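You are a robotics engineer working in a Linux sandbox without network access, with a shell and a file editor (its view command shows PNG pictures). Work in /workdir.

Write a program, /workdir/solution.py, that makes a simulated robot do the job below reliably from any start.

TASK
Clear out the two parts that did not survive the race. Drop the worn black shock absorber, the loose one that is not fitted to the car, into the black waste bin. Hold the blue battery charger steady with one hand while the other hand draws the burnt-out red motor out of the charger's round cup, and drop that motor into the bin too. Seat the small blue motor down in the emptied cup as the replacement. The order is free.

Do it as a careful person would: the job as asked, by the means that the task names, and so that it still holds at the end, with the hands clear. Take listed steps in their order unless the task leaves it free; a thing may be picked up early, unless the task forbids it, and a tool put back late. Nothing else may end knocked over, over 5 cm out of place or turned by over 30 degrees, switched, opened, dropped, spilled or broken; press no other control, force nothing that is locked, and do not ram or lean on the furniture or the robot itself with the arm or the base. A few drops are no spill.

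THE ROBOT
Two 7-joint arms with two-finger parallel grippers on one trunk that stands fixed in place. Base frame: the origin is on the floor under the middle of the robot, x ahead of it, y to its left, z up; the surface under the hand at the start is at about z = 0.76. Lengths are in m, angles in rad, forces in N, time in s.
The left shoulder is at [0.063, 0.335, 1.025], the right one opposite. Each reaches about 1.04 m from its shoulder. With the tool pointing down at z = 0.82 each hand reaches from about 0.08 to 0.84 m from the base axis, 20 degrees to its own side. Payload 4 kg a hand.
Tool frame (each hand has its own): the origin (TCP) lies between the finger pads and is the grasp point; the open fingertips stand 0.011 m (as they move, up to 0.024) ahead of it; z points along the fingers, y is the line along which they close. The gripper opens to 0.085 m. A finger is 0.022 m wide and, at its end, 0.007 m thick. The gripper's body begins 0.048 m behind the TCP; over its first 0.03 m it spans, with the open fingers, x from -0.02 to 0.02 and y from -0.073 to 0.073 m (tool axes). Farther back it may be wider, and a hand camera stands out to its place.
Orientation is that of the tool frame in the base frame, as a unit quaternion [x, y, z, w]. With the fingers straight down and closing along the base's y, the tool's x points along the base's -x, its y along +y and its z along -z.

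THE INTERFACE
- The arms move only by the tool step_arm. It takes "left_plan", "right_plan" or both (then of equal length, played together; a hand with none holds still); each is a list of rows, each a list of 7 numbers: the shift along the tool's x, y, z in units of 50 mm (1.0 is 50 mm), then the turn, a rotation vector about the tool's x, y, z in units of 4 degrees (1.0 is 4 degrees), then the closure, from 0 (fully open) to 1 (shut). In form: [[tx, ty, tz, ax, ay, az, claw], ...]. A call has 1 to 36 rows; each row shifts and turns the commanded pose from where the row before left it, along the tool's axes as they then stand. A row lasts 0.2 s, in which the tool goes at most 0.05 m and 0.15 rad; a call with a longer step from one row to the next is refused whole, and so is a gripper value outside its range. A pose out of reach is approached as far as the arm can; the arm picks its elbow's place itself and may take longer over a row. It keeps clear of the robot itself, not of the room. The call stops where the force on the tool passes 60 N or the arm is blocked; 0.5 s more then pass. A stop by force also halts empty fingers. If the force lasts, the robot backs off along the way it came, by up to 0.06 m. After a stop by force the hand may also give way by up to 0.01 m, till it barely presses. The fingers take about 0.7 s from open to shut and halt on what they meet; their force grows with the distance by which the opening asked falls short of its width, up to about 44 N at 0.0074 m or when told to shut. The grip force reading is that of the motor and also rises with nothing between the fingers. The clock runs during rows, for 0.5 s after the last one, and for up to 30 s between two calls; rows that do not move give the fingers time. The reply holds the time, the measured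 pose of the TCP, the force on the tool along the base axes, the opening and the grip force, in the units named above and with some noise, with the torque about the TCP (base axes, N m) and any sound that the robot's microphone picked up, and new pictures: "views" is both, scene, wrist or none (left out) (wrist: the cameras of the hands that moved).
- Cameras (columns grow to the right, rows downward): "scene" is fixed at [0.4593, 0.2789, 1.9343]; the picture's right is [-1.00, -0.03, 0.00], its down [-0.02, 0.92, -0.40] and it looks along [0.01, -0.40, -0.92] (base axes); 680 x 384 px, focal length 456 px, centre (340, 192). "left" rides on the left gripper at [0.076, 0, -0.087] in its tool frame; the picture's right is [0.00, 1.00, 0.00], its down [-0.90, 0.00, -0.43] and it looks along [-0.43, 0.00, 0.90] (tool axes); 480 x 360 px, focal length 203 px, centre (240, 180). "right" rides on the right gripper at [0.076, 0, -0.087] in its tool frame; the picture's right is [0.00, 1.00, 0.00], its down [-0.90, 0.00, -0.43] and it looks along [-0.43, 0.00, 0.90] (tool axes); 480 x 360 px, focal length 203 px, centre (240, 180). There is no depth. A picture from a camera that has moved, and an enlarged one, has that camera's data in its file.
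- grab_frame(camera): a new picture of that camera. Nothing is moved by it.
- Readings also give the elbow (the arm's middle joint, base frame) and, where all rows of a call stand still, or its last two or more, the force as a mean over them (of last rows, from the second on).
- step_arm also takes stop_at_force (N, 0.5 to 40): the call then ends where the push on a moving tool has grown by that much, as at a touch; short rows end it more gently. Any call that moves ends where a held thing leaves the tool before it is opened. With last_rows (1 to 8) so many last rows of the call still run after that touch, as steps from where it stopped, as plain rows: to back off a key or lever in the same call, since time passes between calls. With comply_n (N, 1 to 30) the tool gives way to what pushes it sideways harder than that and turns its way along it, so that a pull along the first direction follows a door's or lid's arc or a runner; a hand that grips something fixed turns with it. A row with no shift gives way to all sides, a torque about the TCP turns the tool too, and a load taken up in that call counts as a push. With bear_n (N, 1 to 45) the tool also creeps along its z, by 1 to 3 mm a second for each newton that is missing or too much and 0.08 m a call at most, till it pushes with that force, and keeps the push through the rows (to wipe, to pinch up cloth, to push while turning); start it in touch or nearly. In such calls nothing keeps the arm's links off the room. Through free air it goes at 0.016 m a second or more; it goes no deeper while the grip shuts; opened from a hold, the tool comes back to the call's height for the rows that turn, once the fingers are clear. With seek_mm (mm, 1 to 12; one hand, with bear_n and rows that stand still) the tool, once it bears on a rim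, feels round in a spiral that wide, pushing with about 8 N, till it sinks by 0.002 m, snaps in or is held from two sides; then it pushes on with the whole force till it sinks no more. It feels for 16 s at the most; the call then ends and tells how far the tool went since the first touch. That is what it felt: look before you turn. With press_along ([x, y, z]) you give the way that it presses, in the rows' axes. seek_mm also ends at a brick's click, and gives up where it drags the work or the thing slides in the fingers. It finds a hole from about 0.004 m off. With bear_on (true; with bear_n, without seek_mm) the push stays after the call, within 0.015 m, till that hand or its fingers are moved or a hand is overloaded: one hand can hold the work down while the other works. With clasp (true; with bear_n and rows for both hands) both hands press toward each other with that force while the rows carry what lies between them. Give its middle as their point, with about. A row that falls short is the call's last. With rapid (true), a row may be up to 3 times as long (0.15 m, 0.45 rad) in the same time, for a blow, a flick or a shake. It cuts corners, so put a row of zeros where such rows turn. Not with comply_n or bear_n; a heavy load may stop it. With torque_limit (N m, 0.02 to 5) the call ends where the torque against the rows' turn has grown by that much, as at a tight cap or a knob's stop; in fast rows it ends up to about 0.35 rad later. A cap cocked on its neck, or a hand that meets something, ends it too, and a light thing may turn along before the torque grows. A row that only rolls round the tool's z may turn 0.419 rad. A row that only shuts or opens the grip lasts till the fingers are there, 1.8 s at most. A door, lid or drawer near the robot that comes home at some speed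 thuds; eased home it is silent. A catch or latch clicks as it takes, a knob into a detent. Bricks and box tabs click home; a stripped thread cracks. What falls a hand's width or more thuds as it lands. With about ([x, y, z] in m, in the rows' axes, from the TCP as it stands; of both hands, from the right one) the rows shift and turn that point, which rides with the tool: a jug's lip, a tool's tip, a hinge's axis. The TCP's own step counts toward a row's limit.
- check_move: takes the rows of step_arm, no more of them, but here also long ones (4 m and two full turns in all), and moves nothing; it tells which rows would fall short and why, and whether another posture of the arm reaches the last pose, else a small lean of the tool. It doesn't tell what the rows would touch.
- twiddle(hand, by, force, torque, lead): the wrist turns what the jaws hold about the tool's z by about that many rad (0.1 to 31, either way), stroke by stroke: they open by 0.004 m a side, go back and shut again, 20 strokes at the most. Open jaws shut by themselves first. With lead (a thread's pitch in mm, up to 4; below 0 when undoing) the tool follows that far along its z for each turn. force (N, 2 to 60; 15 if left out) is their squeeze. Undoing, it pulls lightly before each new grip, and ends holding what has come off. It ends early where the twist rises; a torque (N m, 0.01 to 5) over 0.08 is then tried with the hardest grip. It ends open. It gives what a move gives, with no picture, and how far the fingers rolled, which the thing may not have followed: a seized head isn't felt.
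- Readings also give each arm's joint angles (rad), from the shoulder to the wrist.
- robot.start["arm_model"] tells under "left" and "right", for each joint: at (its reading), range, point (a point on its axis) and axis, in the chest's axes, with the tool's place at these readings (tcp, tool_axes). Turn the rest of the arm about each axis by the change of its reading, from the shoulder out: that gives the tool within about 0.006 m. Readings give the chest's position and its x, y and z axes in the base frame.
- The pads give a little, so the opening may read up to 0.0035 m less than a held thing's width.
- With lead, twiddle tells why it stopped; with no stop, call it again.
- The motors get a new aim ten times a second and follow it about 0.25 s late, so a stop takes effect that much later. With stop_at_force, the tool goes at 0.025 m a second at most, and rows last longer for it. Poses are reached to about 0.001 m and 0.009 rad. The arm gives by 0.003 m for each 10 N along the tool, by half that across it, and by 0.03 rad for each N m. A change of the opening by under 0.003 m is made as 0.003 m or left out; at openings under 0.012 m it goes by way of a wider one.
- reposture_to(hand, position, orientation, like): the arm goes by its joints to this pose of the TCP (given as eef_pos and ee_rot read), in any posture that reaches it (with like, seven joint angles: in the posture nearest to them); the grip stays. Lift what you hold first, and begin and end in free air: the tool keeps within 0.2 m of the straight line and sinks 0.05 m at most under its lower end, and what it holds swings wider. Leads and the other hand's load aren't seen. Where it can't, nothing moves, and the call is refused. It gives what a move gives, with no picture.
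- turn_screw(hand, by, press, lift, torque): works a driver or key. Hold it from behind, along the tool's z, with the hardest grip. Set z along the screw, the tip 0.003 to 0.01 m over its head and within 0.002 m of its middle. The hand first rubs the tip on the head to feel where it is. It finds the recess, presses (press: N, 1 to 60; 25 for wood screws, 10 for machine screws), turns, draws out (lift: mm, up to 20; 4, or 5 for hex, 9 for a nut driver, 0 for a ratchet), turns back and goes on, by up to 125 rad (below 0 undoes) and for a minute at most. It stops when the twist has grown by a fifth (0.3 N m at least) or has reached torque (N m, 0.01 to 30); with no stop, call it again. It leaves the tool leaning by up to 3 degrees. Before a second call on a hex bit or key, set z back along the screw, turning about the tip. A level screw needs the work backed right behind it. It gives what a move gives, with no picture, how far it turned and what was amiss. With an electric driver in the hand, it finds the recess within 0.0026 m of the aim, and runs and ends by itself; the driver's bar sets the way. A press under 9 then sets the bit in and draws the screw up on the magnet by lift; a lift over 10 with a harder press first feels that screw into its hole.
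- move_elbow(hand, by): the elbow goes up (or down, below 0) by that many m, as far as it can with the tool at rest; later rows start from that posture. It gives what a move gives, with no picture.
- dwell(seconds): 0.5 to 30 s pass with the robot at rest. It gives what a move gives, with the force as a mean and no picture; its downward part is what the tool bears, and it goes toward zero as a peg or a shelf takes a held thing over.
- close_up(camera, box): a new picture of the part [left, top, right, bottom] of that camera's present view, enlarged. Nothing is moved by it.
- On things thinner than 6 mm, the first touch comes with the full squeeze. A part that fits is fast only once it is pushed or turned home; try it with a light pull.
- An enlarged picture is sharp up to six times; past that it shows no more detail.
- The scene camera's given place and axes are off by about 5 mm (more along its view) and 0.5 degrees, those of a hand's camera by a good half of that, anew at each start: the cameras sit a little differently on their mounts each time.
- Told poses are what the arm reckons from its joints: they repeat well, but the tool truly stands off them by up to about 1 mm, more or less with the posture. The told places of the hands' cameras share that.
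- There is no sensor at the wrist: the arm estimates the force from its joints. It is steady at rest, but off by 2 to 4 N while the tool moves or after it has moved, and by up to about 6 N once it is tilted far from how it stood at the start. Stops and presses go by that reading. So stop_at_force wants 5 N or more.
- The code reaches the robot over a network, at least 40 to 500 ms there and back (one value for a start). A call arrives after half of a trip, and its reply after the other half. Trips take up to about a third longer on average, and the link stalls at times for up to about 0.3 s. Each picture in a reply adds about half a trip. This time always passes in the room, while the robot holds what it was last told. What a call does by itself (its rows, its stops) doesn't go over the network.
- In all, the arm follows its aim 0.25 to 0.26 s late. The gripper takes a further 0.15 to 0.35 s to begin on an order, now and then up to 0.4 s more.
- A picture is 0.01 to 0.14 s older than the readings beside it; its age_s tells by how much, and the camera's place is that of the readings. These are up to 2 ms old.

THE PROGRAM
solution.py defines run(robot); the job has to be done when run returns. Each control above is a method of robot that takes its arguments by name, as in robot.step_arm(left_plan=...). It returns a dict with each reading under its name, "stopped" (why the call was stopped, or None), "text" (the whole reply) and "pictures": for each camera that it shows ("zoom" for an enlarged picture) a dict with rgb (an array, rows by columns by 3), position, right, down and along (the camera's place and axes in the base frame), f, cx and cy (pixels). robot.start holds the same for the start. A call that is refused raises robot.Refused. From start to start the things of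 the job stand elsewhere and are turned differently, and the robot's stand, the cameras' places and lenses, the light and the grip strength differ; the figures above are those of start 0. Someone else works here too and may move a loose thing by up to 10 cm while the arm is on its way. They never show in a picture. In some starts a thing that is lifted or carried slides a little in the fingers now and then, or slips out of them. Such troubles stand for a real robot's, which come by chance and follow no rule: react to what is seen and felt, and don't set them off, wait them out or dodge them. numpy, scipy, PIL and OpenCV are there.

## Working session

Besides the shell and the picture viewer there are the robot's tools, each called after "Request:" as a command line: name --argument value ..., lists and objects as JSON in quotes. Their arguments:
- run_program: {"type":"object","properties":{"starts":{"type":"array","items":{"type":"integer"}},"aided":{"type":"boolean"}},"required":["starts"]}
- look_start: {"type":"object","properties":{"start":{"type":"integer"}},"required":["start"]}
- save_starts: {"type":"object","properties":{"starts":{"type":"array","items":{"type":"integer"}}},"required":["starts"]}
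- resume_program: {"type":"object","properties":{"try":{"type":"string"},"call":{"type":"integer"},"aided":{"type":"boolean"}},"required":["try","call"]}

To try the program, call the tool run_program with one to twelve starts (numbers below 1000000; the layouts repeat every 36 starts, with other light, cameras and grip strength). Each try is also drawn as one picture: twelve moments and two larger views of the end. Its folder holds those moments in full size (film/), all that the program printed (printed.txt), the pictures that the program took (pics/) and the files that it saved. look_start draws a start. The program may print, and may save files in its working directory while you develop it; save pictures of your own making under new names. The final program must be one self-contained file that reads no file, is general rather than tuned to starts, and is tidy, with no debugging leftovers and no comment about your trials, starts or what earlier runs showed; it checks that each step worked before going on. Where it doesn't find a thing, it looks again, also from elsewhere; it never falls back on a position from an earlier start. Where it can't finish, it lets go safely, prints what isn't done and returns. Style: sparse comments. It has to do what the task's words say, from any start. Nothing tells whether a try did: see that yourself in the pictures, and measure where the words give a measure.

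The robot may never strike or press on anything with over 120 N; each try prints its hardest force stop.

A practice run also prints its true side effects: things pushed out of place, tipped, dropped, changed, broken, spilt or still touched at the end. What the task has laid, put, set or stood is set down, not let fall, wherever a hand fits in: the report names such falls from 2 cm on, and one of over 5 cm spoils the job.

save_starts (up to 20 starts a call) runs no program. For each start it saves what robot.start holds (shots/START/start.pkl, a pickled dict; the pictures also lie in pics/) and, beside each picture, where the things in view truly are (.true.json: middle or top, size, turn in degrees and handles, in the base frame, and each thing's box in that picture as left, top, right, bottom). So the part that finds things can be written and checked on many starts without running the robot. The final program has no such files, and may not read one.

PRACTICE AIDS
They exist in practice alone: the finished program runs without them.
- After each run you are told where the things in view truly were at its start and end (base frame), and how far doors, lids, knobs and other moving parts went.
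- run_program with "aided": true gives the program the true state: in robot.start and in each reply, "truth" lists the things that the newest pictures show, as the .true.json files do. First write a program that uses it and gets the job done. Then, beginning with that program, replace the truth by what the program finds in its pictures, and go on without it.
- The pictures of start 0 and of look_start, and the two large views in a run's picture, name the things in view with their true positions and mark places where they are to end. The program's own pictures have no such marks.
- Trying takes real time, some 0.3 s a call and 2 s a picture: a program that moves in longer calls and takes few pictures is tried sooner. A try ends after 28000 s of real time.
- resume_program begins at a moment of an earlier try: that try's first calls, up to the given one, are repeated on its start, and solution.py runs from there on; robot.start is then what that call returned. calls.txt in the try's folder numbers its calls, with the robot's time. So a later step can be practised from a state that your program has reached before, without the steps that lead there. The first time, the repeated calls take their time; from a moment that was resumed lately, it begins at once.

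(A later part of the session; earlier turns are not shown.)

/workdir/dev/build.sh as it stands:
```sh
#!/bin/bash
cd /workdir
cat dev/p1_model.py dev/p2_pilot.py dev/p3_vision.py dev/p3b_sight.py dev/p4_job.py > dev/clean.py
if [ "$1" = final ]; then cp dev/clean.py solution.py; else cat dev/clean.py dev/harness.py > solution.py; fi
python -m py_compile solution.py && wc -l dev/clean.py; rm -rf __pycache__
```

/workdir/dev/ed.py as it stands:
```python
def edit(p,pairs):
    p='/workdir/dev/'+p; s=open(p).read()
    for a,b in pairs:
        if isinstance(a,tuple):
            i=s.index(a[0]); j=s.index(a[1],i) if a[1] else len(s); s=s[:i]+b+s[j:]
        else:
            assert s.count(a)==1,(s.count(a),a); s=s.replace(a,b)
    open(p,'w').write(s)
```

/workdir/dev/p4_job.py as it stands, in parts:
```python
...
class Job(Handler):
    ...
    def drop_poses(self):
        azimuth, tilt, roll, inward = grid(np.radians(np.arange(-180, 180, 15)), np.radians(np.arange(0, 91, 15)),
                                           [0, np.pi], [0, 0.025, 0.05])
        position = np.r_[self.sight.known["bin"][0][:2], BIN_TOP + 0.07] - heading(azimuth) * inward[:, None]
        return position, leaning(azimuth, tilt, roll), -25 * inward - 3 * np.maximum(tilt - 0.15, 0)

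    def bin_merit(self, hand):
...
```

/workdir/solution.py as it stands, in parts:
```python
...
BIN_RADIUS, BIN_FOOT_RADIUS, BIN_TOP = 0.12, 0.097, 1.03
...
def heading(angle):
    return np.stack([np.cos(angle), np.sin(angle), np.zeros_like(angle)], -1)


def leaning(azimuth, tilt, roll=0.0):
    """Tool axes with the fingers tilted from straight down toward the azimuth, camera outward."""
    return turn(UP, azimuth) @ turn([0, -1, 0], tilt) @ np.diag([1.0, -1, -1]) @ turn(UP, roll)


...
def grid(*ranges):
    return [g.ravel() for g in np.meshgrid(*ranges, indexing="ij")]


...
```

Request:
run_program --starts '[3608,3644,3680,3716,3752,3788,3617,3653,3689,3725]' --aided true

```text
start 3608: the program ran to its end; ended at 76 s after 45 calls; force stops 0; side effects: none; picture: runs/043_start3608/film.png
truly, at the start (base frame, m): shock absorber middle [0.516, 0.028, 0.781], turned 90.0 degrees; waste bin middle [0.947, 0.228, 0.895], turned -104.0 degrees; battery charger middle [0.749, -0.161, 0.79], turned 135.0 degrees; electric motor middle [0.726, -0.107, 0.829], turned 135.0 degrees; electric motor middle [0.408, -0.275, 0.8], turned 28.0 degrees; charger motor cup top [0.726, -0.107, 0.802], turned 135.0 degrees; upper washers drawer middle [0.42, -0.369, 1.008], slid to 0.0 (shut 0.0, open 0.125); lower washers drawer middle [0.42, -0.369, 0.935], slid to 0.0 (shut 0.0, open 0.125); upper wheel nuts drawer middle [0.42, -0.466, 1.008], slid to 0.0 (shut 0.0, open 0.125); hex driver middle [0.363, -0.139, 0.849], turned 86.0 degrees; hex driver middle [0.365, -0.119, 0.849], turned 86.0 degrees; hex driver middle [0.367, -0.099, 0.849], turned 86.0 degrees; hex driver middle [0.368, -0.078, 0.849], turned 86.0 degrees; hex driver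 middle [0.37, -0.058, 0.849], turned 86.0 degrees; hex driver middle [0.371, -0.038, 0.849], turned 86.0 degrees; tool stand middle [0.369, -0.08, 0.861], turned 90.0 degrees
truly, at the end (base frame, m): shock absorber middle [0.516, 0.028, 0.781], turned 90.0 degrees; waste bin middle [0.955, 0.213, 0.895], turned -101.0 degrees; battery charger middle [0.749, -0.161, 0.79], turned 135.0 degrees; electric motor middle [0.944, 0.191, 0.782], turned -68.0 degrees; electric motor middle [0.408, -0.275, 0.8], turned 28.0 degrees; charger motor cup top [0.726, -0.107, 0.802], turned 135.0 degrees; charger mode dial middle [0.819, -0.155, 0.81], turned to 0.0 degrees (shut 0.0, open 120.0); charger start key middle [0.784, -0.119, 0.802], slid to -0.0 (shut 0.0, open 0.002); battery charger cord middle [0.604, -0.112, 0.79]; sponge middle [0.76, -0.43, 0.776]; battery pack middle [0.682, -0.42, 0.771], turned 98.0 degrees; paint brush middle [0.851, -0.44, 0.768], turned 90.0 degrees; charger plug middle [0.52, -0.098, 0.794], turned 93.0 degrees; motor shaft middle [0.951, 0.194, 0.782], turned to 10.6 degrees (shut 0.0, open 360.0); plastic pit board middle [0.46, -0.127, 0.767], turned 90.0 degrees; 10 mm ball bearing middle [0.463, -0.383, 0.774], turned 90.0 degrees
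truly, parts that move: upper washers drawer slides from 0 (shut) to 125 (open) mm: 0 at the start, 0 to 0 on the way, 0 at the end; lower washers drawer slides from 0 (shut) to 125 (open) mm: 0 at the start, 0 to 0 on the way, 0 at the end; upper wheel nuts drawer slides from 0 (shut) to 125 (open) mm: 0 at the start, 0 to 0 on the way, 0 at the end; charger mode dial turns from 0 (shut) to 120 (open) degrees: 0 at the start, 0 to 0 on the way, 0 at the end; upper bearings drawer slides from 0 (shut) to 125 (open) mm: 0 at the start, 0 to 0 on the way, 0 at the end; motor shaft turns from 0 (shut) to 360 (open) degrees: -0 at the start, -0 to 10.6 on the way, 10.6 at the end; charger start key slides from 0 (shut) to 2 (open) mm: -0 at the start, -0 to -0 on the way, -0 at the end; front right car wheel turns from 0 (shut) to 360 (open) degrees: -0 at the start, -0 to -0 on the way, -0 at the end
DROP red left tilt 60 mid [0.016 0.009 1.054] axis [-0.56 -0.32  0.77]
SHIFT [ 0.008 -0.015  0.   ]

start 3644: the program ran to its end; ended at 78 s after 46 calls; force stops 0; side effects: none; picture: runs/043_start3644/film.png
truly, at the start (base frame, m): shock absorber middle [0.516, 0.028, 0.781], turned 90.0 degrees; waste bin middle [0.947, 0.228, 0.895], turned -104.0 degrees; battery charger middle [0.749, -0.161, 0.79], turned 135.0 degrees; electric motor middle [0.726, -0.106, 0.829], turned 135.0 degrees; electric motor middle [0.408, -0.275, 0.8], turned 28.0 degrees; charger motor cup top [0.726, -0.106, 0.802], turned 135.0 degrees; upper washers drawer middle [0.42, -0.369, 1.008], slid to 0.0 (shut 0.0, open 0.125); lower washers drawer middle [0.42, -0.369, 0.935], slid to 0.0 (shut 0.0, open 0.125); hex driver middle [0.363, -0.139, 0.849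], turned 86.0 degrees; upper bearings drawer middle [0.42, -0.369, 0.862], slid to 0.0 (shut 0.0, open 0.125); hex driver middle [0.365, -0.119, 0.849], turned 86.0 degrees; hex driver middle [0.367, -0.098, 0.849], turned 86.0 degrees; hex driver middle [0.368, -0.078, 0.849], turned 86.0 degrees; hex driver middle [0.37, -0.058, 0.849], turned 86.0 degrees; hex driver middle [0.373, -0.017, 0.849], turned 86.0 degrees; tool stand middle [0.369, -0.08, 0.861], turned 90.0 degrees
truly, at the end (base frame, m): shock absorber middle [0.516, 0.028, 0.781], turned 90.0 degrees; waste bin middle [0.951, 0.227, 0.895], turned -104.0 degrees; battery charger middle [0.749, -0.161, 0.79], turned 135.0 degrees; electric motor middle [0.934, 0.288, 0.782], turned 150.0 degrees; electric motor middle [0.408, -0.275, 0.8], turned 28.0 degrees; charger motor cup top [0.726, -0.106, 0.802], turned 135.0 degrees; charger mode dial middle [0.819, -0.154, 0.81], turned to 0.0 degrees (shut 0.0, open 120.0); charger start key middle [0.784, -0.118, 0.802], slid to -0.0 (shut 0.0, open 0.002); battery charger cord middle [0.604, -0.112, 0.79]; sponge middle [0.76, -0.43, 0.776]; battery pack middle [0.682, -0.42, 0.771], turned 98.0 degrees; paint brush middle [0.851, -0.44, 0.768], turned 90.0 degrees; charger plug middle [0.52, -0.098, 0.794], turned 93.0 degrees; motor shaft middle [0.937, 0.294, 0.782], turned to -0.5 degrees (shut 0.0, open 360.0); plastic pit board middle [0.46, -0.127, 0.767], turned 90.0 degrees; lower washers drawer middle [0.42, -0.369, 0.935], slid to 0.0 (shut 0.0, open 0.125)
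truly, parts that move: upper washers drawer slides from 0 (shut) to 125 (open) mm: 0 at the start, 0 to 0 on the way, 0 at the end; lower washers drawer slides from 0 (shut) to 125 (open) mm: 0 at the start, 0 to 0 on the way, 0 at the end; upper bearings drawer slides from 0 (shut) to 125 (open) mm: 0 at the start, 0 to 0 on the way, 0 at the end; charger mode dial turns from 0 (shut) to 120 (open) degrees: 0 at the start, 0 to 0 on the way, 0 at the end; charger start key slides from 0 (shut) to 2 (open) mm: -0 at the start, -0 to -0 on the way, -0 at the end; front right car wheel turns from 0 (shut) to 360 (open) degrees: -0 at the start, -0 to -0 on the way, -0 at the end; front suspension arm turns from 0 (shut) to 6 (open) degrees: -0 at the start, -0 to -0 on the way, -0 at the end; motor shaft turns from 0 (shut) to 360 (open) degrees: -0 at the start, -1.3 to -0 on the way, -0.5 at the end
DROP red left tilt 55 mid [-6.000e-03 -1.000e-03  1.032e+00] axis [-0.5  -0.29  0.82]
SHIFT [ 0.004 -0.001  0.   ]

start 3680: the program ran to its end; ended at 73 s after 45 calls; force stops 0; side effects: none; picture: runs/043_start3680/film.png
truly, at the start (base frame, m): shock absorber middle [0.516, 0.028, 0.781], turned 90.0 degrees; waste bin middle [0.947, 0.228, 0.895], turned -104.0 degrees; battery charger middle [0.749, -0.161, 0.79], turned 135.0 degrees; electric motor middle [0.726, -0.106, 0.829], turned 135.0 degrees; electric motor middle [0.408, -0.275, 0.8], turned 28.0 degrees; charger motor cup top [0.726, -0.106, 0.802], turned 135.0 degrees; upper washers drawer middle [0.42, -0.369, 1.008], slid to 0.0 (shut 0.0, open 0.125); lower washers drawer middle [0.42, -0.369, 0.935], slid to 0.0 (shut 0.0, open 0.125); upper wheel nuts drawer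 middle [0.42, -0.466, 1.008], slid to 0.0 (shut 0.0, open 0.125); hex driver middle [0.363, -0.139, 0.849], turned 86.0 degrees; hex driver middle [0.365, -0.119, 0.849], turned 86.0 degrees; hex driver middle [0.367, -0.098, 0.849], turned 86.0 degrees; hex driver middle [0.368, -0.078, 0.849], turned 86.0 degrees; hex driver middle [0.37, -0.058, 0.849], turned 86.0 degrees; lower wheel nuts drawer middle [0.42, -0.466, 0.935], slid to 0.0 (shut 0.0, open 0.125); upper bearings drawer middle [0.42, -0.369, 0.862], slid to 0.0 (shut 0.0, open 0.125)
truly, at the end (base frame, m): shock absorber middle [0.516, 0.028, 0.781], turned 90.0 degrees; waste bin middle [0.947, 0.211, 0.895], turned -104.0 degrees; battery charger middle [0.749, -0.161, 0.79], turned 135.0 degrees; electric motor middle [0.936, 0.227, 0.782], turned -171.0 degrees; electric motor middle [0.408, -0.275, 0.8], turned 28.0 degrees; charger motor cup top [0.726, -0.106, 0.802], turned 135.0 degrees; charger mode dial middle [0.819, -0.155, 0.81], turned to 0.0 degrees (shut 0.0, open 120.0); charger start key middle [0.784, -0.118, 0.802], slid to -0.0 (shut 0.0, open 0.002); battery charger cord middle [0.604, -0.112, 0.79]; sponge middle [0.76, -0.43, 0.776]; battery pack middle [0.682, -0.42, 0.771], turned 98.0 degrees; paint brush middle [0.851, -0.44, 0.768], turned 90.0 degrees; charger plug middle [0.52, -0.098, 0.794], turned 93.0 degrees; motor shaft middle [0.937, 0.221, 0.782], turned to 0.1 degrees (shut 0.0, open 360.0); plastic pit board middle [0.46, -0.127, 0.767], turned 90.0 degrees; 10 mm ball bearing middle [0.463, -0.383, 0.774], turned 90.0 degrees
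truly, parts that move: upper washers drawer slides from 0 (shut) to 125 (open) mm: 0 at the start, 0 to 0 on the way, 0 at the end; lower washers drawer slides from 0 (shut) to 125 (open) mm: 0 at the start, 0 to 0 on the way, 0 at the end; upper wheel nuts drawer slides from 0 (shut) to 125 (open) mm: 0 at the start, 0 to 0 on the way, 0 at the end; lower wheel nuts drawer slides from 0 (shut) to 125 (open) mm: 0 at the start, 0 to 0 on the way, 0 at the end; upper bearings drawer slides from 0 (shut) to 125 (open) mm: 0 at the start, 0 to 0 on the way, 0 at the end; charger mode dial turns from 0 (shut) to 120 (open) degrees: 0 at the start, 0 to 0 on the way, 0 at the end; motor shaft turns from 0 (shut) to 360 (open) degrees: -0 at the start, -0 to 0.1 on the way, 0.1 at the end; charger start key slides from 0 (shut) to 2 (open) mm: -0 at the start, -0 to -0 on the way, -0 at the end
DROP red left tilt 65 mid [0.016 0.01  1.055] axis [-0.61 -0.35  0.71]
SHIFT [ 0.    -0.017  0.   ]

start 3716: the program ran to its end; ended at 88 s after 49 calls; force stops 0; side effects: none; picture: runs/043_start3716/film.png
truly, at the start (base frame, m): shock absorber middle [0.516, 0.028, 0.781], turned 90.0 degrees; waste bin middle [0.947, 0.228, 0.895], turned -104.0 degrees; battery charger middle [0.749, -0.161, 0.79], turned 135.0 degrees; electric motor middle [0.726, -0.107, 0.829], turned 135.0 degrees; electric motor middle [0.408, -0.275, 0.8], turned 28.0 degrees; charger motor cup top [0.726, -0.107, 0.802], turned 135.0 degrees; upper washers drawer middle [0.42, -0.369, 1.008], slid to 0.0 (shut 0.0, open 0.125); lower washers drawer middle [0.42, -0.369, 0.935], slid to 0.0 (shut 0.0, open 0.125); upper wheel nuts drawer middle [0.42, -0.466,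 1.008], slid to 0.0 (shut 0.0, open 0.125); lower wheel nuts drawer middle [0.42, -0.466, 0.935], slid to 0.0 (shut 0.0, open 0.125); hex driver middle [0.363, -0.139, 0.849], turned 86.0 degrees; upper bearings drawer middle [0.42, -0.369, 0.862], slid to 0.0 (shut 0.0, open 0.125); hex driver middle [0.365, -0.119, 0.849], turned 86.0 degrees; hex driver middle [0.367, -0.099, 0.849], turned 86.0 degrees; hex driver middle [0.368, -0.078, 0.849], turned 86.0 degrees; drive pins drawer middle [0.42, -0.563, 1.008], slid to 0.0 (shut 0.0, open 0.125)
truly, at the end (base frame, m): shock absorber middle [0.516, 0.028, 0.781], turned 90.0 degrees; waste bin middle [0.949, 0.224, 0.895], turned -104.0 degrees; battery charger middle [0.749, -0.161, 0.79], turned 135.0 degrees; electric motor middle [1.013, 0.214, 0.782], turned 161.0 degrees; electric motor middle [0.408, -0.275, 0.8], turned 28.0 degrees; charger motor cup top [0.726, -0.107, 0.802], turned 135.0 degrees; charger mode dial middle [0.819, -0.155, 0.81], turned to 0.0 degrees (shut 0.0, open 120.0); charger start key middle [0.784, -0.119, 0.802], slid to -0.0 (shut 0.0, open 0.002); battery charger cord middle [0.604, -0.112, 0.79]; sponge middle [0.76, -0.43, 0.776]; battery pack middle [0.682, -0.42, 0.771], turned 98.0 degrees; paint brush middle [0.851, -0.44, 0.768], turned 90.0 degrees; charger plug middle [0.52, -0.098, 0.794], turned 93.0 degrees; plastic pit board middle [0.46, -0.127, 0.767], turned 90.0 degrees; 10 mm ball bearing middle [0.463, -0.383, 0.774], turned 90.0 degrees; motor shaft middle [1.011, 0.208, 0.782], turned to 17.0 degrees (shut 0.0, open 360.0)
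truly, parts that move: upper washers drawer slides from 0 (shut) to 125 (open) mm: 0 at the start, 0 to 0 on the way, 0 at the end; lower washers drawer slides from 0 (shut) to 125 (open) mm: 0 at the start, 0 to 0 on the way, 0 at the end; upper wheel nuts drawer slides from 0 (shut) to 125 (open) mm: 0 at the start, 0 to 0 on the way, 0 at the end; lower wheel nuts drawer slides from 0 (shut) to 125 (open) mm: 0 at the start, 0 to 0 on the way, 0 at the end; upper bearings drawer slides from 0 (shut) to 125 (open) mm: 0 at the start, 0 to 0 on the way, 0 at the end; drive pins drawer slides from 0 (shut) to 125 (open) mm: 0 at the start, 0 to 0 on the way, 0 at the end; charger mode dial turns from 0 (shut) to 120 (open) degrees: 0 at the start, 0 to 0 on the way, 0 at the end; motor shaft turns from 0 (shut) to 360 (open) degrees: -0 at the start, -0 to 17 on the way, 17 at the end
DROP red left tilt 55 mid [ 0.004 -0.002  1.033] axis [-0.5  -0.28  0.82]
SHIFT [ 0.002 -0.004  0.   ]

start 3752: the program ran to its end; ended at 85 s after 45 calls; force stops 0; side effects: none; picture: runs/043_start3752/film.png
truly, at the start (base frame, m): shock absorber middle [0.516, 0.028, 0.781], turned 90.0 degrees; waste bin middle [0.947, 0.228, 0.895], turned -104.0 degrees; battery charger middle [0.749, -0.161, 0.79], turned 135.0 degrees; electric motor middle [0.726, -0.106, 0.829], turned 135.0 degrees; electric motor middle [0.408, -0.275, 0.8], turned 28.0 degrees; charger motor cup top [0.726, -0.106, 0.802], turned 135.0 degrees; upper washers drawer middle [0.42, -0.369, 1.008], slid to 0.0 (shut 0.0, open 0.125); lower washers drawer middle [0.42, -0.369, 0.935], slid to 0.0 (shut 0.0, open 0.125); upper wheel nuts drawer middle [0.42, -0.466, 1.008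], slid to 0.0 (shut 0.0, open 0.125); hex driver middle [0.363, -0.139, 0.849], turned 86.0 degrees; hex driver middle [0.365, -0.119, 0.849], turned 86.0 degrees; hex driver middle [0.367, -0.098, 0.849], turned 86.0 degrees; hex driver middle [0.368, -0.078, 0.849], turned 86.0 degrees; hex driver middle [0.37, -0.058, 0.849], turned 86.0 degrees; hex driver middle [0.373, -0.017, 0.849], turned 86.0 degrees; hex driver middle [0.371, -0.037, 0.849], turned 86.0 degrees
truly, at the end (base frame, m): shock absorber middle [0.516, 0.028, 0.781], turned 90.0 degrees; waste bin middle [0.957, 0.237, 0.895], turned -104.0 degrees; battery charger middle [0.749, -0.161, 0.79], turned 135.0 degrees; electric motor middle [1.002, 0.272, 0.782], turned 112.0 degrees; electric motor middle [0.408, -0.275, 0.8], turned 28.0 degrees; charger motor cup top [0.726, -0.106, 0.802], turned 135.0 degrees; charger mode dial middle [0.819, -0.155, 0.81], turned to 0.0 degrees (shut 0.0, open 120.0); charger start key middle [0.784, -0.118, 0.802], slid to -0.0 (shut 0.0, open 0.002); battery charger cord middle [0.604, -0.112, 0.79]; sponge middle [0.76, -0.43, 0.776]; battery pack middle [0.682, -0.42, 0.771], turned 98.0 degrees; paint brush middle [0.851, -0.44, 0.768], turned 90.0 degrees; charger plug middle [0.52, -0.098, 0.794], turned 93.0 degrees; plastic pit board middle [0.46, -0.127, 0.767], turned 90.0 degrees; 10 mm ball bearing middle [0.463, -0.383, 0.774], turned 90.0 degrees; motor shaft middle [1.008, 0.274, 0.782], turned to 0.2 degrees (shut 0.0, open 360.0)
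truly, parts that move: upper washers drawer slides from 0 (shut) to 125 (open) mm: 0 at the start, 0 to 0 on the way, 0 at the end; lower washers drawer slides from 0 (shut) to 125 (open) mm: 0 at the start, 0 to 0 on the way, 0 at the end; upper wheel nuts drawer slides from 0 (shut) to 125 (open) mm: 0 at the start, 0 to 0 on the way, 0 at the end; charger mode dial turns from 0 (shut) to 120 (open) degrees: 0 at the start, 0 to 0 on the way, 0 at the end; upper bearings drawer slides from 0 (shut) to 125 (open) mm: 0 at the start, 0 to 0 on the way, 0 at the end; motor shaft turns from 0 (shut) to 360 (open) degrees: -0 at the start, -0 to 0.2 on the way, 0.2 at the end; charger start key slides from 0 (shut) to 2 (open) mm: -0 at the start, -0 to -0 on the way, -0 at the end; front right car wheel turns from 0 (shut) to 360 (open) degrees: -0 at the start, -0 to -0 on the way, -0 at the end
DROP red left tilt 55 mid [0.005 0.008 1.031] axis [-0.5  -0.29  0.82]
SHIFT [0.01  0.009 0.   ]

start 3788: the program ran to its end; ended at 82 s after 45 calls; force stops 0; side effects: none; picture: runs/043_start3788/film.png
truly, at the start (base frame, m): shock absorber middle [0.516, 0.028, 0.781], turned 90.0 degrees; waste bin middle [0.947, 0.228, 0.895], turned -104.0 degrees; battery charger middle [0.749, -0.161, 0.79], turned 135.0 degrees; electric motor middle [0.726, -0.107, 0.829], turned 135.0 degrees; electric motor middle [0.408, -0.275, 0.8], turned 28.0 degrees; charger motor cup top [0.726, -0.107, 0.802], turned 135.0 degrees; upper washers drawer middle [0.42, -0.369, 1.008], slid to 0.0 (shut 0.0, open 0.125); lower washers drawer middle [0.42, -0.369, 0.935], slid to 0.0 (shut 0.0, open 0.125); upper wheel nuts drawer middle [0.42, -0.466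, 1.008], slid to 0.0 (shut 0.0, open 0.125); hex driver middle [0.363, -0.139, 0.849], turned 86.0 degrees; lower wheel nuts drawer middle [0.42, -0.466, 0.935], slid to 0.0 (shut 0.0, open 0.125); hex driver middle [0.365, -0.119, 0.849], turned 86.0 degrees; upper bearings drawer middle [0.42, -0.369, 0.862], slid to 0.0 (shut 0.0, open 0.125); hex driver middle [0.367, -0.099, 0.849], turned 86.0 degrees; hex driver middle [0.368, -0.078, 0.849], turned 86.0 degrees; hex driver middle [0.373, -0.017, 0.849], turned 86.0 degrees
truly, at the end (base frame, m): shock absorber middle [0.516, 0.028, 0.781], turned 90.0 degrees; waste bin middle [0.948, 0.227, 0.895], turned -104.0 degrees; battery charger middle [0.749, -0.161, 0.79], turned 135.0 degrees; electric motor middle [0.971, 0.184, 0.782], turned -162.0 degrees; electric motor middle [0.408, -0.275, 0.8], turned 28.0 degrees; charger motor cup top [0.726, -0.107, 0.802], turned 135.0 degrees; charger mode dial middle [0.819, -0.155, 0.81], turned to 0.0 degrees (shut 0.0, open 120.0); charger start key middle [0.784, -0.119, 0.802], slid to -0.0 (shut 0.0, open 0.002); battery charger cord middle [0.604, -0.112, 0.79]; sponge middle [0.76, -0.43, 0.776]; battery pack middle [0.682, -0.42, 0.771], turned 98.0 degrees; paint brush middle [0.851, -0.44, 0.768], turned 90.0 degrees; charger plug middle [0.52, -0.098, 0.794], turned 93.0 degrees; motor shaft middle [0.973, 0.177, 0.782], turned to -0.3 degrees (shut 0.0, open 360.0); plastic pit board middle [0.46, -0.127, 0.767], turned 90.0 degrees; 10 mm ball bearing middle [0.463, -0.383, 0.774], turned 90.0 degrees
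truly, parts that move: upper washers drawer slides from 0 (shut) to 125 (open) mm: 0 at the start, 0 to 0 on the way, 0 at the end; lower washers drawer slides from 0 (shut) to 125 (open) mm: 0 at the start, 0 to 0 on the way, 0 at the end; upper wheel nuts drawer slides from 0 (shut) to 125 (open) mm: 0 at the start, 0 to 0 on the way, 0 at the end; lower wheel nuts drawer slides from 0 (shut) to 125 (open) mm: 0 at the start, 0 to 0 on the way, 0 at the end; upper bearings drawer slides from 0 (shut) to 125 (open) mm: 0 at the start, 0 to 0 on the way, 0 at the end; charger mode dial turns from 0 (shut) to 120 (open) degrees: 0 at the start, 0 to 0 on the way, 0 at the end; motor shaft turns from 0 (shut) to 360 (open) degrees: -0 at the start, -0.3 to -0 on the way, -0.3 at the end; charger start key slides from 0 (shut) to 2 (open) mm: -0 at the start, -0 to -0 on the way, -0 at the end
DROP red left tilt 60 mid [0.016 0.009 1.055] axis [-0.56 -0.32  0.77]
SHIFT [ 0.001 -0.001  0.   ]

start 3617: the program ran to its end; ended at 74 s after 48 calls; force stops 0; side effects: none; picture: runs/043_start3617/film.png
truly, at the start (base frame, m): shock absorber middle [0.516, 0.128, 0.781], turned 90.0 degrees; waste bin middle [0.957, 0.159, 0.895], turned -30.0 degrees; battery charger middle [0.7, -0.08, 0.79], turned 90.0 degrees; electric motor middle [0.722, -0.025, 0.829], turned 90.0 degrees; electric motor middle [0.369, -0.178, 0.8], turned -167.0 degrees; charger motor cup top [0.722, -0.025, 0.802], turned 90.0 degrees; upper washers drawer middle [0.42, -0.269, 1.008], slid to 0.0 (shut 0.0, open 0.125); upper wheel nuts drawer middle [0.42, -0.366, 1.008], slid to 0.0 (shut 0.0, open 0.125); lower washers drawer middle [0.42, -0.269, 0.935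], slid to 0.0 (shut 0.0, open 0.125); lower wheel nuts drawer middle [0.42, -0.366, 0.935], slid to 0.0 (shut 0.0, open 0.125); drive pins drawer middle [0.42, -0.463, 1.008], slid to 0.0 (shut 0.0, open 0.125); upper bearings drawer middle [0.42, -0.269, 0.862], slid to 0.0 (shut 0.0, open 0.125); hex driver middle [0.373, 0.083, 0.849], turned 86.0 degrees; hex driver middle [0.371, 0.063, 0.849], turned 86.0 degrees; hex driver middle [0.37, 0.042, 0.849], turned 86.0 degrees; hex driver middle [0.368, 0.022, 0.849], turned 86.0 degrees
truly, at the end (base frame, m): shock absorber middle [0.516, 0.128, 0.781], turned 90.0 degrees; waste bin middle [0.96, 0.159, 0.895], turned -30.0 degrees; battery charger middle [0.7, -0.08, 0.79], turned 90.0 degrees; electric motor middle [1.0, 0.126, 0.782], turned -117.0 degrees; charger motor cup top [0.722, -0.025, 0.802], turned 90.0 degrees; charger mode dial middle [0.754, -0.125, 0.81], turned to 0.0 degrees (shut 0.0, open 120.0); charger start key middle [0.755, -0.075, 0.802], slid to -0.0 (shut 0.0, open 0.002); battery charger cord middle [0.591, -0.031, 0.811]; battery pack middle [0.682, -0.32, 0.771], turned 98.0 degrees; charger plug middle [0.522, 0.0, 0.794], turned 90.0 degrees; sponge middle [0.76, -0.33, 0.776]; lower washers drawer middle [0.42, -0.269, 0.935], slid to 0.0 (shut 0.0, open 0.125); upper bearings drawer middle [0.42, -0.269, 0.862], slid to 0.0 (shut 0.0, open 0.125); plastic pit board middle [0.46, -0.027, 0.767], turned 90.0 degrees; upper washers drawer middle [0.42, -0.269, 1.008], slid to 0.0 (shut 0.0, open 0.125); lower bearings drawer middle [0.42, -0.269, 0.789], slid to 0.0 (shut 0.0, open 0.125)
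truly, parts that move: upper washers drawer slides from 0 (shut) to 125 (open) mm: 0 at the start, 0 to 0 on the way, 0 at the end; upper wheel nuts drawer slides from 0 (shut) to 125 (open) mm: 0 at the start, 0 to 0 on the way, 0 at the end; lower washers drawer slides from 0 (shut) to 125 (open) mm: 0 at the start, 0 to 0 on the way, 0 at the end; lower wheel nuts drawer slides from 0 (shut) to 125 (open) mm: 0 at the start, 0 to 0 on the way, 0 at the end; drive pins drawer slides from 0 (shut) to 125 (open) mm: 0 at the start, 0 to 0 on the way, 0 at the end; upper bearings drawer slides from 0 (shut) to 125 (open) mm: 0 at the start, 0 to 0 on the way, 0 at the end; motor shaft turns from 0 (shut) to 360 (open) degrees: 0 at the start, 0 to 2.1 on the way, 2.1 at the end; upper spur gears drawer slides from 0 (shut) to 125 (open) mm: 0 at the start, 0 to 0 on the way, 0 at the end
DROP red left tilt 50 mid [ 1.50e-02 -1.00e-03  1.03e+00] axis [-0.5   0.    0.87]
SHIFT [0.003 0.    0.   ]

start 3653: the program ran to its end; ended at 95 s after 48 calls; force stops 0; side effects: none; picture: runs/043_start3653/film.png
truly, at the start (base frame, m): shock absorber middle [0.516, 0.128, 0.781], turned 90.0 degrees; waste bin middle [0.957, 0.159, 0.895], turned -30.0 degrees; battery charger middle [0.7, -0.08, 0.79], turned 90.0 degrees; electric motor middle [0.722, -0.025, 0.829], turned 90.0 degrees; electric motor middle [0.369, -0.178, 0.8], turned -167.0 degrees; charger motor cup top [0.722, -0.025, 0.802], turned 90.0 degrees; upper washers drawer middle [0.42, -0.269, 1.008], slid to 0.0 (shut 0.0, open 0.125); lower washers drawer middle [0.42, -0.269, 0.935], slid to 0.0 (shut 0.0, open 0.125); upper bearings drawer middle [0.42, -0.269,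 0.862], slid to 0.0 (shut 0.0, open 0.125); hex driver middle [0.363, -0.039, 0.849], turned 86.0 degrees; hex driver middle [0.373, 0.083, 0.849], turned 86.0 degrees; hex driver middle [0.365, -0.019, 0.849], turned 86.0 degrees; hex driver middle [0.371, 0.063, 0.849], turned 86.0 degrees; hex driver middle [0.367, 0.002, 0.849], turned 86.0 degrees; hex driver middle [0.37, 0.042, 0.849], turned 86.0 degrees; hex driver middle [0.368, 0.022, 0.849], turned 86.0 degrees
truly, at the end (base frame, m): shock absorber middle [0.516, 0.128, 0.781], turned 90.0 degrees; waste bin middle [0.957, 0.152, 0.895], turned -29.0 degrees; battery charger middle [0.7, -0.08, 0.79], turned 90.0 degrees; electric motor middle [0.995, 0.086, 0.791], turned 162.0 degrees; electric motor middle [0.369, -0.178, 0.8], turned -167.0 degrees; charger motor cup top [0.722, -0.025, 0.802], turned 90.0 degrees; motor shaft middle [0.995, 0.086, 0.798], turned to 0.0 degrees (shut 0.0, open 360.0); upper wheel nuts drawer middle [0.42, -0.366, 1.008], slid to 0.0 (shut 0.0, open 0.125); upper washers drawer middle [0.42, -0.269, 1.008], slid to 0.0 (shut 0.0, open 0.125); drive pins drawer middle [0.42, -0.463, 1.008], slid to 0.0 (shut 0.0, open 0.125); charger start key middle [0.755, -0.075, 0.802], slid to -0.0 (shut 0.0, open 0.002); lower wheel nuts drawer middle [0.42, -0.366, 0.935], slid to 0.0 (shut 0.0, open 0.125); upper screws drawer middle [0.42, -0.56, 1.008], slid to 0.0 (shut 0.0, open 0.125); lower washers drawer middle [0.42, -0.269, 0.935], slid to 0.0 (shut 0.0, open 0.125); front suspension arm middle [0.705, 0.341, 0.782], turned to -0.0 degrees (shut 0.0, open 6.0); left steering hub middle [0.7, 0.361, 0.792], turned to -0.0 degrees (shut -18.0, open 18.0)
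truly, parts that move: upper washers drawer slides from 0 (shut) to 125 (open) mm: 0 at the start, 0 to 0 on the way, 0 at the end; lower washers drawer slides from 0 (shut) to 125 (open) mm: 0 at the start, 0 to 0 on the way, 0 at the end; upper bearings drawer slides from 0 (shut) to 125 (open) mm: 0 at the start, 0 to 0 on the way, 0 at the end; motor shaft turns from 0 (shut) to 360 (open) degrees: 0 at the start, 0 to 0 on the way, 0 at the end; charger mode dial turns from 0 (shut) to 120 (open) degrees: 0 at the start, 0 to 0 on the way, 0 at the end; charger start key slides from 0 (shut) to 2 (open) mm: -0 at the start, -0 to -0 on the way, -0 at the end; front right car wheel turns from 0 (shut) to 360 (open) degrees: -0 at the start, -0 to -0 on the way, -0 at the end; front suspension arm turns from 0 (shut) to 6 (open) degrees: -0 at the start, -0 to -0 on the way, -0 at the end
DROP red left tilt 50 mid [-0.02  -0.005  1.018] axis [-0.91 -0.24  0.34]
SHIFT [ 0.    -0.007  0.   ]

start 3689: the program ran to its end; ended at 73 s after 47 calls; force stops 0; side effects: none; picture: runs/043_start3689/film.png
truly, at the start (base frame, m): shock absorber middle [0.516, 0.128, 0.781], turned 90.0 degrees; waste bin middle [0.957, 0.159, 0.895], turned -30.0 degrees; battery charger middle [0.7, -0.08, 0.79], turned 90.0 degrees; electric motor middle [0.722, -0.025, 0.829], turned 90.0 degrees; electric motor middle [0.369, -0.178, 0.8], turned -167.0 degrees; charger motor cup top [0.722, -0.025, 0.802], turned 90.0 degrees; upper washers drawer middle [0.42, -0.269, 1.008], slid to 0.0 (shut 0.0, open 0.125); upper wheel nuts drawer middle [0.42, -0.366, 1.008], slid to 0.0 (shut 0.0, open 0.125); lower washers drawer middle [0.42, -0.269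, 0.935], slid to 0.0 (shut 0.0, open 0.125); lower wheel nuts drawer middle [0.42, -0.366, 0.935], slid to 0.0 (shut 0.0, open 0.125); drive pins drawer middle [0.42, -0.463, 1.008], slid to 0.0 (shut 0.0, open 0.125); upper bearings drawer middle [0.42, -0.269, 0.862], slid to 0.0 (shut 0.0, open 0.125); hex driver middle [0.373, 0.083, 0.849], turned 86.0 degrees; hex driver middle [0.371, 0.063, 0.849], turned 86.0 degrees; hex driver middle [0.37, 0.042, 0.849], turned 86.0 degrees; hex driver middle [0.368, 0.022, 0.849], turned 86.0 degrees
truly, at the end (base frame, m): shock absorber middle [0.516, 0.128, 0.781], turned 90.0 degrees; waste bin middle [0.957, 0.159, 0.895], turned -30.0 degrees; battery charger middle [0.7, -0.08, 0.79], turned 90.0 degrees; electric motor middle [0.994, 0.128, 0.782], turned -87.0 degrees; electric motor middle [0.369, -0.178, 0.8], turned -167.0 degrees; charger motor cup top [0.722, -0.025, 0.802], turned 90.0 degrees; charger mode dial middle [0.754, -0.125, 0.81], turned to 0.0 degrees (shut 0.0, open 120.0); charger start key middle [0.755, -0.075, 0.802], slid to -0.0 (shut 0.0, open 0.002); battery charger cord middle [0.591, -0.031, 0.811]; battery pack middle [0.682, -0.32, 0.771], turned 98.0 degrees; charger plug middle [0.522, 0.0, 0.794], turned 90.0 degrees; sponge middle [0.76, -0.33, 0.776]; lower washers drawer middle [0.42, -0.269, 0.935], slid to 0.0 (shut 0.0, open 0.125); upper bearings drawer middle [0.42, -0.269, 0.862], slid to 0.0 (shut 0.0, open 0.125); plastic pit board middle [0.46, -0.027, 0.767], turned 90.0 degrees; digital caliper middle [0.467, 0.037, 0.798], turned 90.0 degrees
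truly, parts that move: upper washers drawer slides from 0 (shut) to 125 (open) mm: 0 at the start, 0 to 0 on the way, 0 at the end; upper wheel nuts drawer slides from 0 (shut) to 125 (open) mm: 0 at the start, 0 to 0 on the way, 0 at the end; lower washers drawer slides from 0 (shut) to 125 (open) mm: 0 at the start, 0 to 0 on the way, 0 at the end; lower wheel nuts drawer slides from 0 (shut) to 125 (open) mm: 0 at the start, 0 to 0 on the way, 0 at the end; drive pins drawer slides from 0 (shut) to 125 (open) mm: 0 at the start, 0 to 0 on the way, 0 at the end; upper bearings drawer slides from 0 (shut) to 125 (open) mm: 0 at the start, 0 to 0 on the way, 0 at the end; motor shaft turns from 0 (shut) to 360 (open) degrees: 0 at the start, 0 to 0 on the way, 0 at the end; upper spur gears drawer slides from 0 (shut) to 125 (open) mm: 0 at the start, 0 to 0 on the way, 0 at the end
DROP red left tilt 50 mid [0.021 0.    1.059] axis [-0.94 -0.    0.34]
SHIFT [0. 0. 0.]

start 3725: the program ran to its end; ended at 88 s after 47 calls; force stops 0; side effects: none; picture: runs/043_start3725/film.png
truly, at the start (base frame, m): shock absorber middle [0.516, 0.128, 0.781], turned 90.0 degrees; waste bin middle [0.957, 0.159, 0.895], turned -30.0 degrees; battery charger middle [0.7, -0.08, 0.79], turned 90.0 degrees; electric motor middle [0.722, -0.025, 0.829], turned 90.0 degrees; electric motor middle [0.369, -0.178, 0.8], turned -167.0 degrees; charger motor cup top [0.722, -0.025, 0.802], turned 90.0 degrees; upper washers drawer middle [0.42, -0.269, 1.008], slid to 0.0 (shut 0.0, open 0.125); upper wheel nuts drawer middle [0.42, -0.366, 1.008], slid to 0.0 (shut 0.0, open 0.125); lower washers drawer middle [0.42, -0.269, 0.935], slid to 0.0 (shut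 0.0, open 0.125); lower wheel nuts drawer middle [0.42, -0.366, 0.935], slid to 0.0 (shut 0.0, open 0.125); upper bearings drawer middle [0.42, -0.269, 0.862], slid to 0.0 (shut 0.0, open 0.125); hex driver middle [0.373, 0.083, 0.849], turned 86.0 degrees; hex driver middle [0.371, 0.063, 0.849], turned 86.0 degrees; hex driver middle [0.37, 0.042, 0.849], turned 86.0 degrees; shocks drawer middle [0.42, -0.463, 0.935], slid to 0.0 (shut 0.0, open 0.125); upper spur gears drawer middle [0.42, -0.366, 0.862], slid to 0.0 (shut 0.0, open 0.125)
truly, at the end (base frame, m): shock absorber middle [0.516, 0.128, 0.781], turned 90.0 degrees; waste bin middle [0.957, 0.159, 0.895], turned -30.0 degrees; battery charger middle [0.7, -0.08, 0.79], turned 90.0 degrees; electric motor middle [0.944, 0.112, 0.782], turned 137.0 degrees; electric motor middle [0.369, -0.178, 0.8], turned -167.0 degrees; charger motor cup top [0.722, -0.025, 0.802], turned 90.0 degrees; charger mode dial middle [0.754, -0.125, 0.81], turned to 0.0 degrees (shut 0.0, open 120.0); charger start key middle [0.755, -0.075, 0.802], slid to -0.0 (shut 0.0, open 0.002); battery charger cord middle [0.591, -0.031, 0.811]; battery pack middle [0.682, -0.32, 0.771], turned 98.0 degrees; charger plug middle [0.522, 0.0, 0.794], turned 90.0 degrees; sponge middle [0.76, -0.33, 0.776]; lower washers drawer middle [0.42, -0.269, 0.935], slid to 0.0 (shut 0.0, open 0.125); upper bearings drawer middle [0.42, -0.269, 0.862], slid to 0.0 (shut 0.0, open 0.125); plastic pit board middle [0.46, -0.027, 0.767], turned 90.0 degrees; upper washers drawer middle [0.42, -0.269, 1.008], slid to 0.0 (shut 0.0, open 0.125)
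truly, parts that move: upper washers drawer slides from 0 (shut) to 125 (open) mm: 0 at the start, 0 to 0 on the way, 0 at the end; upper wheel nuts drawer slides from 0 (shut) to 125 (open) mm: 0 at the start, 0 to 0 on the way, 0 at the end; lower washers drawer slides from 0 (shut) to 125 (open) mm: 0 at the start, 0 to 0 on the way, 0 at the end; lower wheel nuts drawer slides from 0 (shut) to 125 (open) mm: 0 at the start, 0 to 0 on the way, 0 at the end; upper bearings drawer slides from 0 (shut) to 125 (open) mm: 0 at the start, 0 to 0 on the way, 0 at the end; shocks drawer slides from 0 (shut) to 125 (open) mm: 0 at the start, 0 to 0 on the way, 0 at the end; upper spur gears drawer slides from 0 (shut) to 125 (open) mm: 0 at the start, 0 to 0 on the way, 0 at the end; motor shaft turns from 0 (shut) to 360 (open) degrees: 0 at the start, 0 to 0 on the way, -0 at the end
DROP red left tilt 55 mid [ 0.016 -0.     1.033] axis [-0.57  0.    0.82]
SHIFT [0. 0. 0.]
```

```bash
cd /workdir/dev; cat > /tmp/e/ed1.py <<'E'
from ed import edit
edit('p4_job.py',[('''        azimuth, tilt, roll, inward = grid(np.radians(np.arange(-180, 180, 15)), np.radians(np.arange(0, 91, 15)),
                                           [0, np.pi], [0, 0.025, 0.05])
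        position = np.r_[self.sight.known["bin"][0][:2], BIN_TOP + 0.07] - heading(azimuth) * inward[:, None]
        return position, leaning(azimuth, tilt, roll), -25 * inward - 3 * np.maximum(tilt - 0.15, 0)
''','''        """Tool poses over the bin, and the merit of each: the steeper the hand, the deeper it gets in."""
        tilts = np.radians([0, 15, 30, 45, 50, 55, 60, 65, 75, 90])
        azimuth, tilt, roll, inward = grid(np.radians(np.arange(-180, 180, 15)), tilts, [0, np.pi], [0, 0.025, 0.05])
        position = np.r_[self.sight.known["bin"][0][:2], BIN_TOP + 0.07] - heading(azimuth) * inward[:, None]
        merit = -25 * inward - 3 * np.maximum(tilt - 0.15, 0) - 6 * np.maximum(tilt - 0.9, 0)
        return position, leaning(azimuth, tilt, roll), merit
''')])
E
grep -c "the steeper the hand" p4_job.py || PYTHONPATH=. python /tmp/e/ed1.py; rm -rf __pycache__; cd /workdir; dev/build.sh final; diff solution.py dev/final_036.py; cp solution.py dev/final_044.py; grep -n "truth\|pickle\|open(" solution.py; python -c "
a=[324000, 330231, 336462, 342693, 348924, 355155, 361386, 367617, 373848, 380079, 386310, 392541]
print([x%36 for x in a]); import os; print([x for x in a if any(d.endswith('start%d'%x) for d in os.listdir('runs'))])"
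```

```text
0
1856 dev/clean.py
1528,1530c1528,1529
<         """Tool poses over the bin, and the merit of each: the steeper the hand, the deeper it gets in."""
<         tilts = np.radians([0, 15, 30, 45, 50, 55, 60, 65, 75, 90])
<         azimuth, tilt, roll, inward = grid(np.radians(np.arange(-180, 180, 15)), tilts, [0, np.pi], [0, 0.025, 0.05])
---
>         azimuth, tilt, roll, inward = grid(np.radians(np.arange(-180, 180, 15)), np.radians(np.arange(0, 91, 15)),
>                                            [0, np.pi], [0, 0.025, 0.05])
1532,1533c1531
<         merit = -25 * inward - 3 * np.maximum(tilt - 0.15, 0) - 6 * np.maximum(tilt - 0.9, 0)
<         return position, leaning(azimuth, tilt, roll), merit
---
>         return position, leaning(azimuth, tilt, roll), -25 * inward - 3 * np.maximum(tilt - 0.15, 0)
[0, 3, 6, 9, 12, 15, 18, 21, 24, 27, 30, 33]
[]
```

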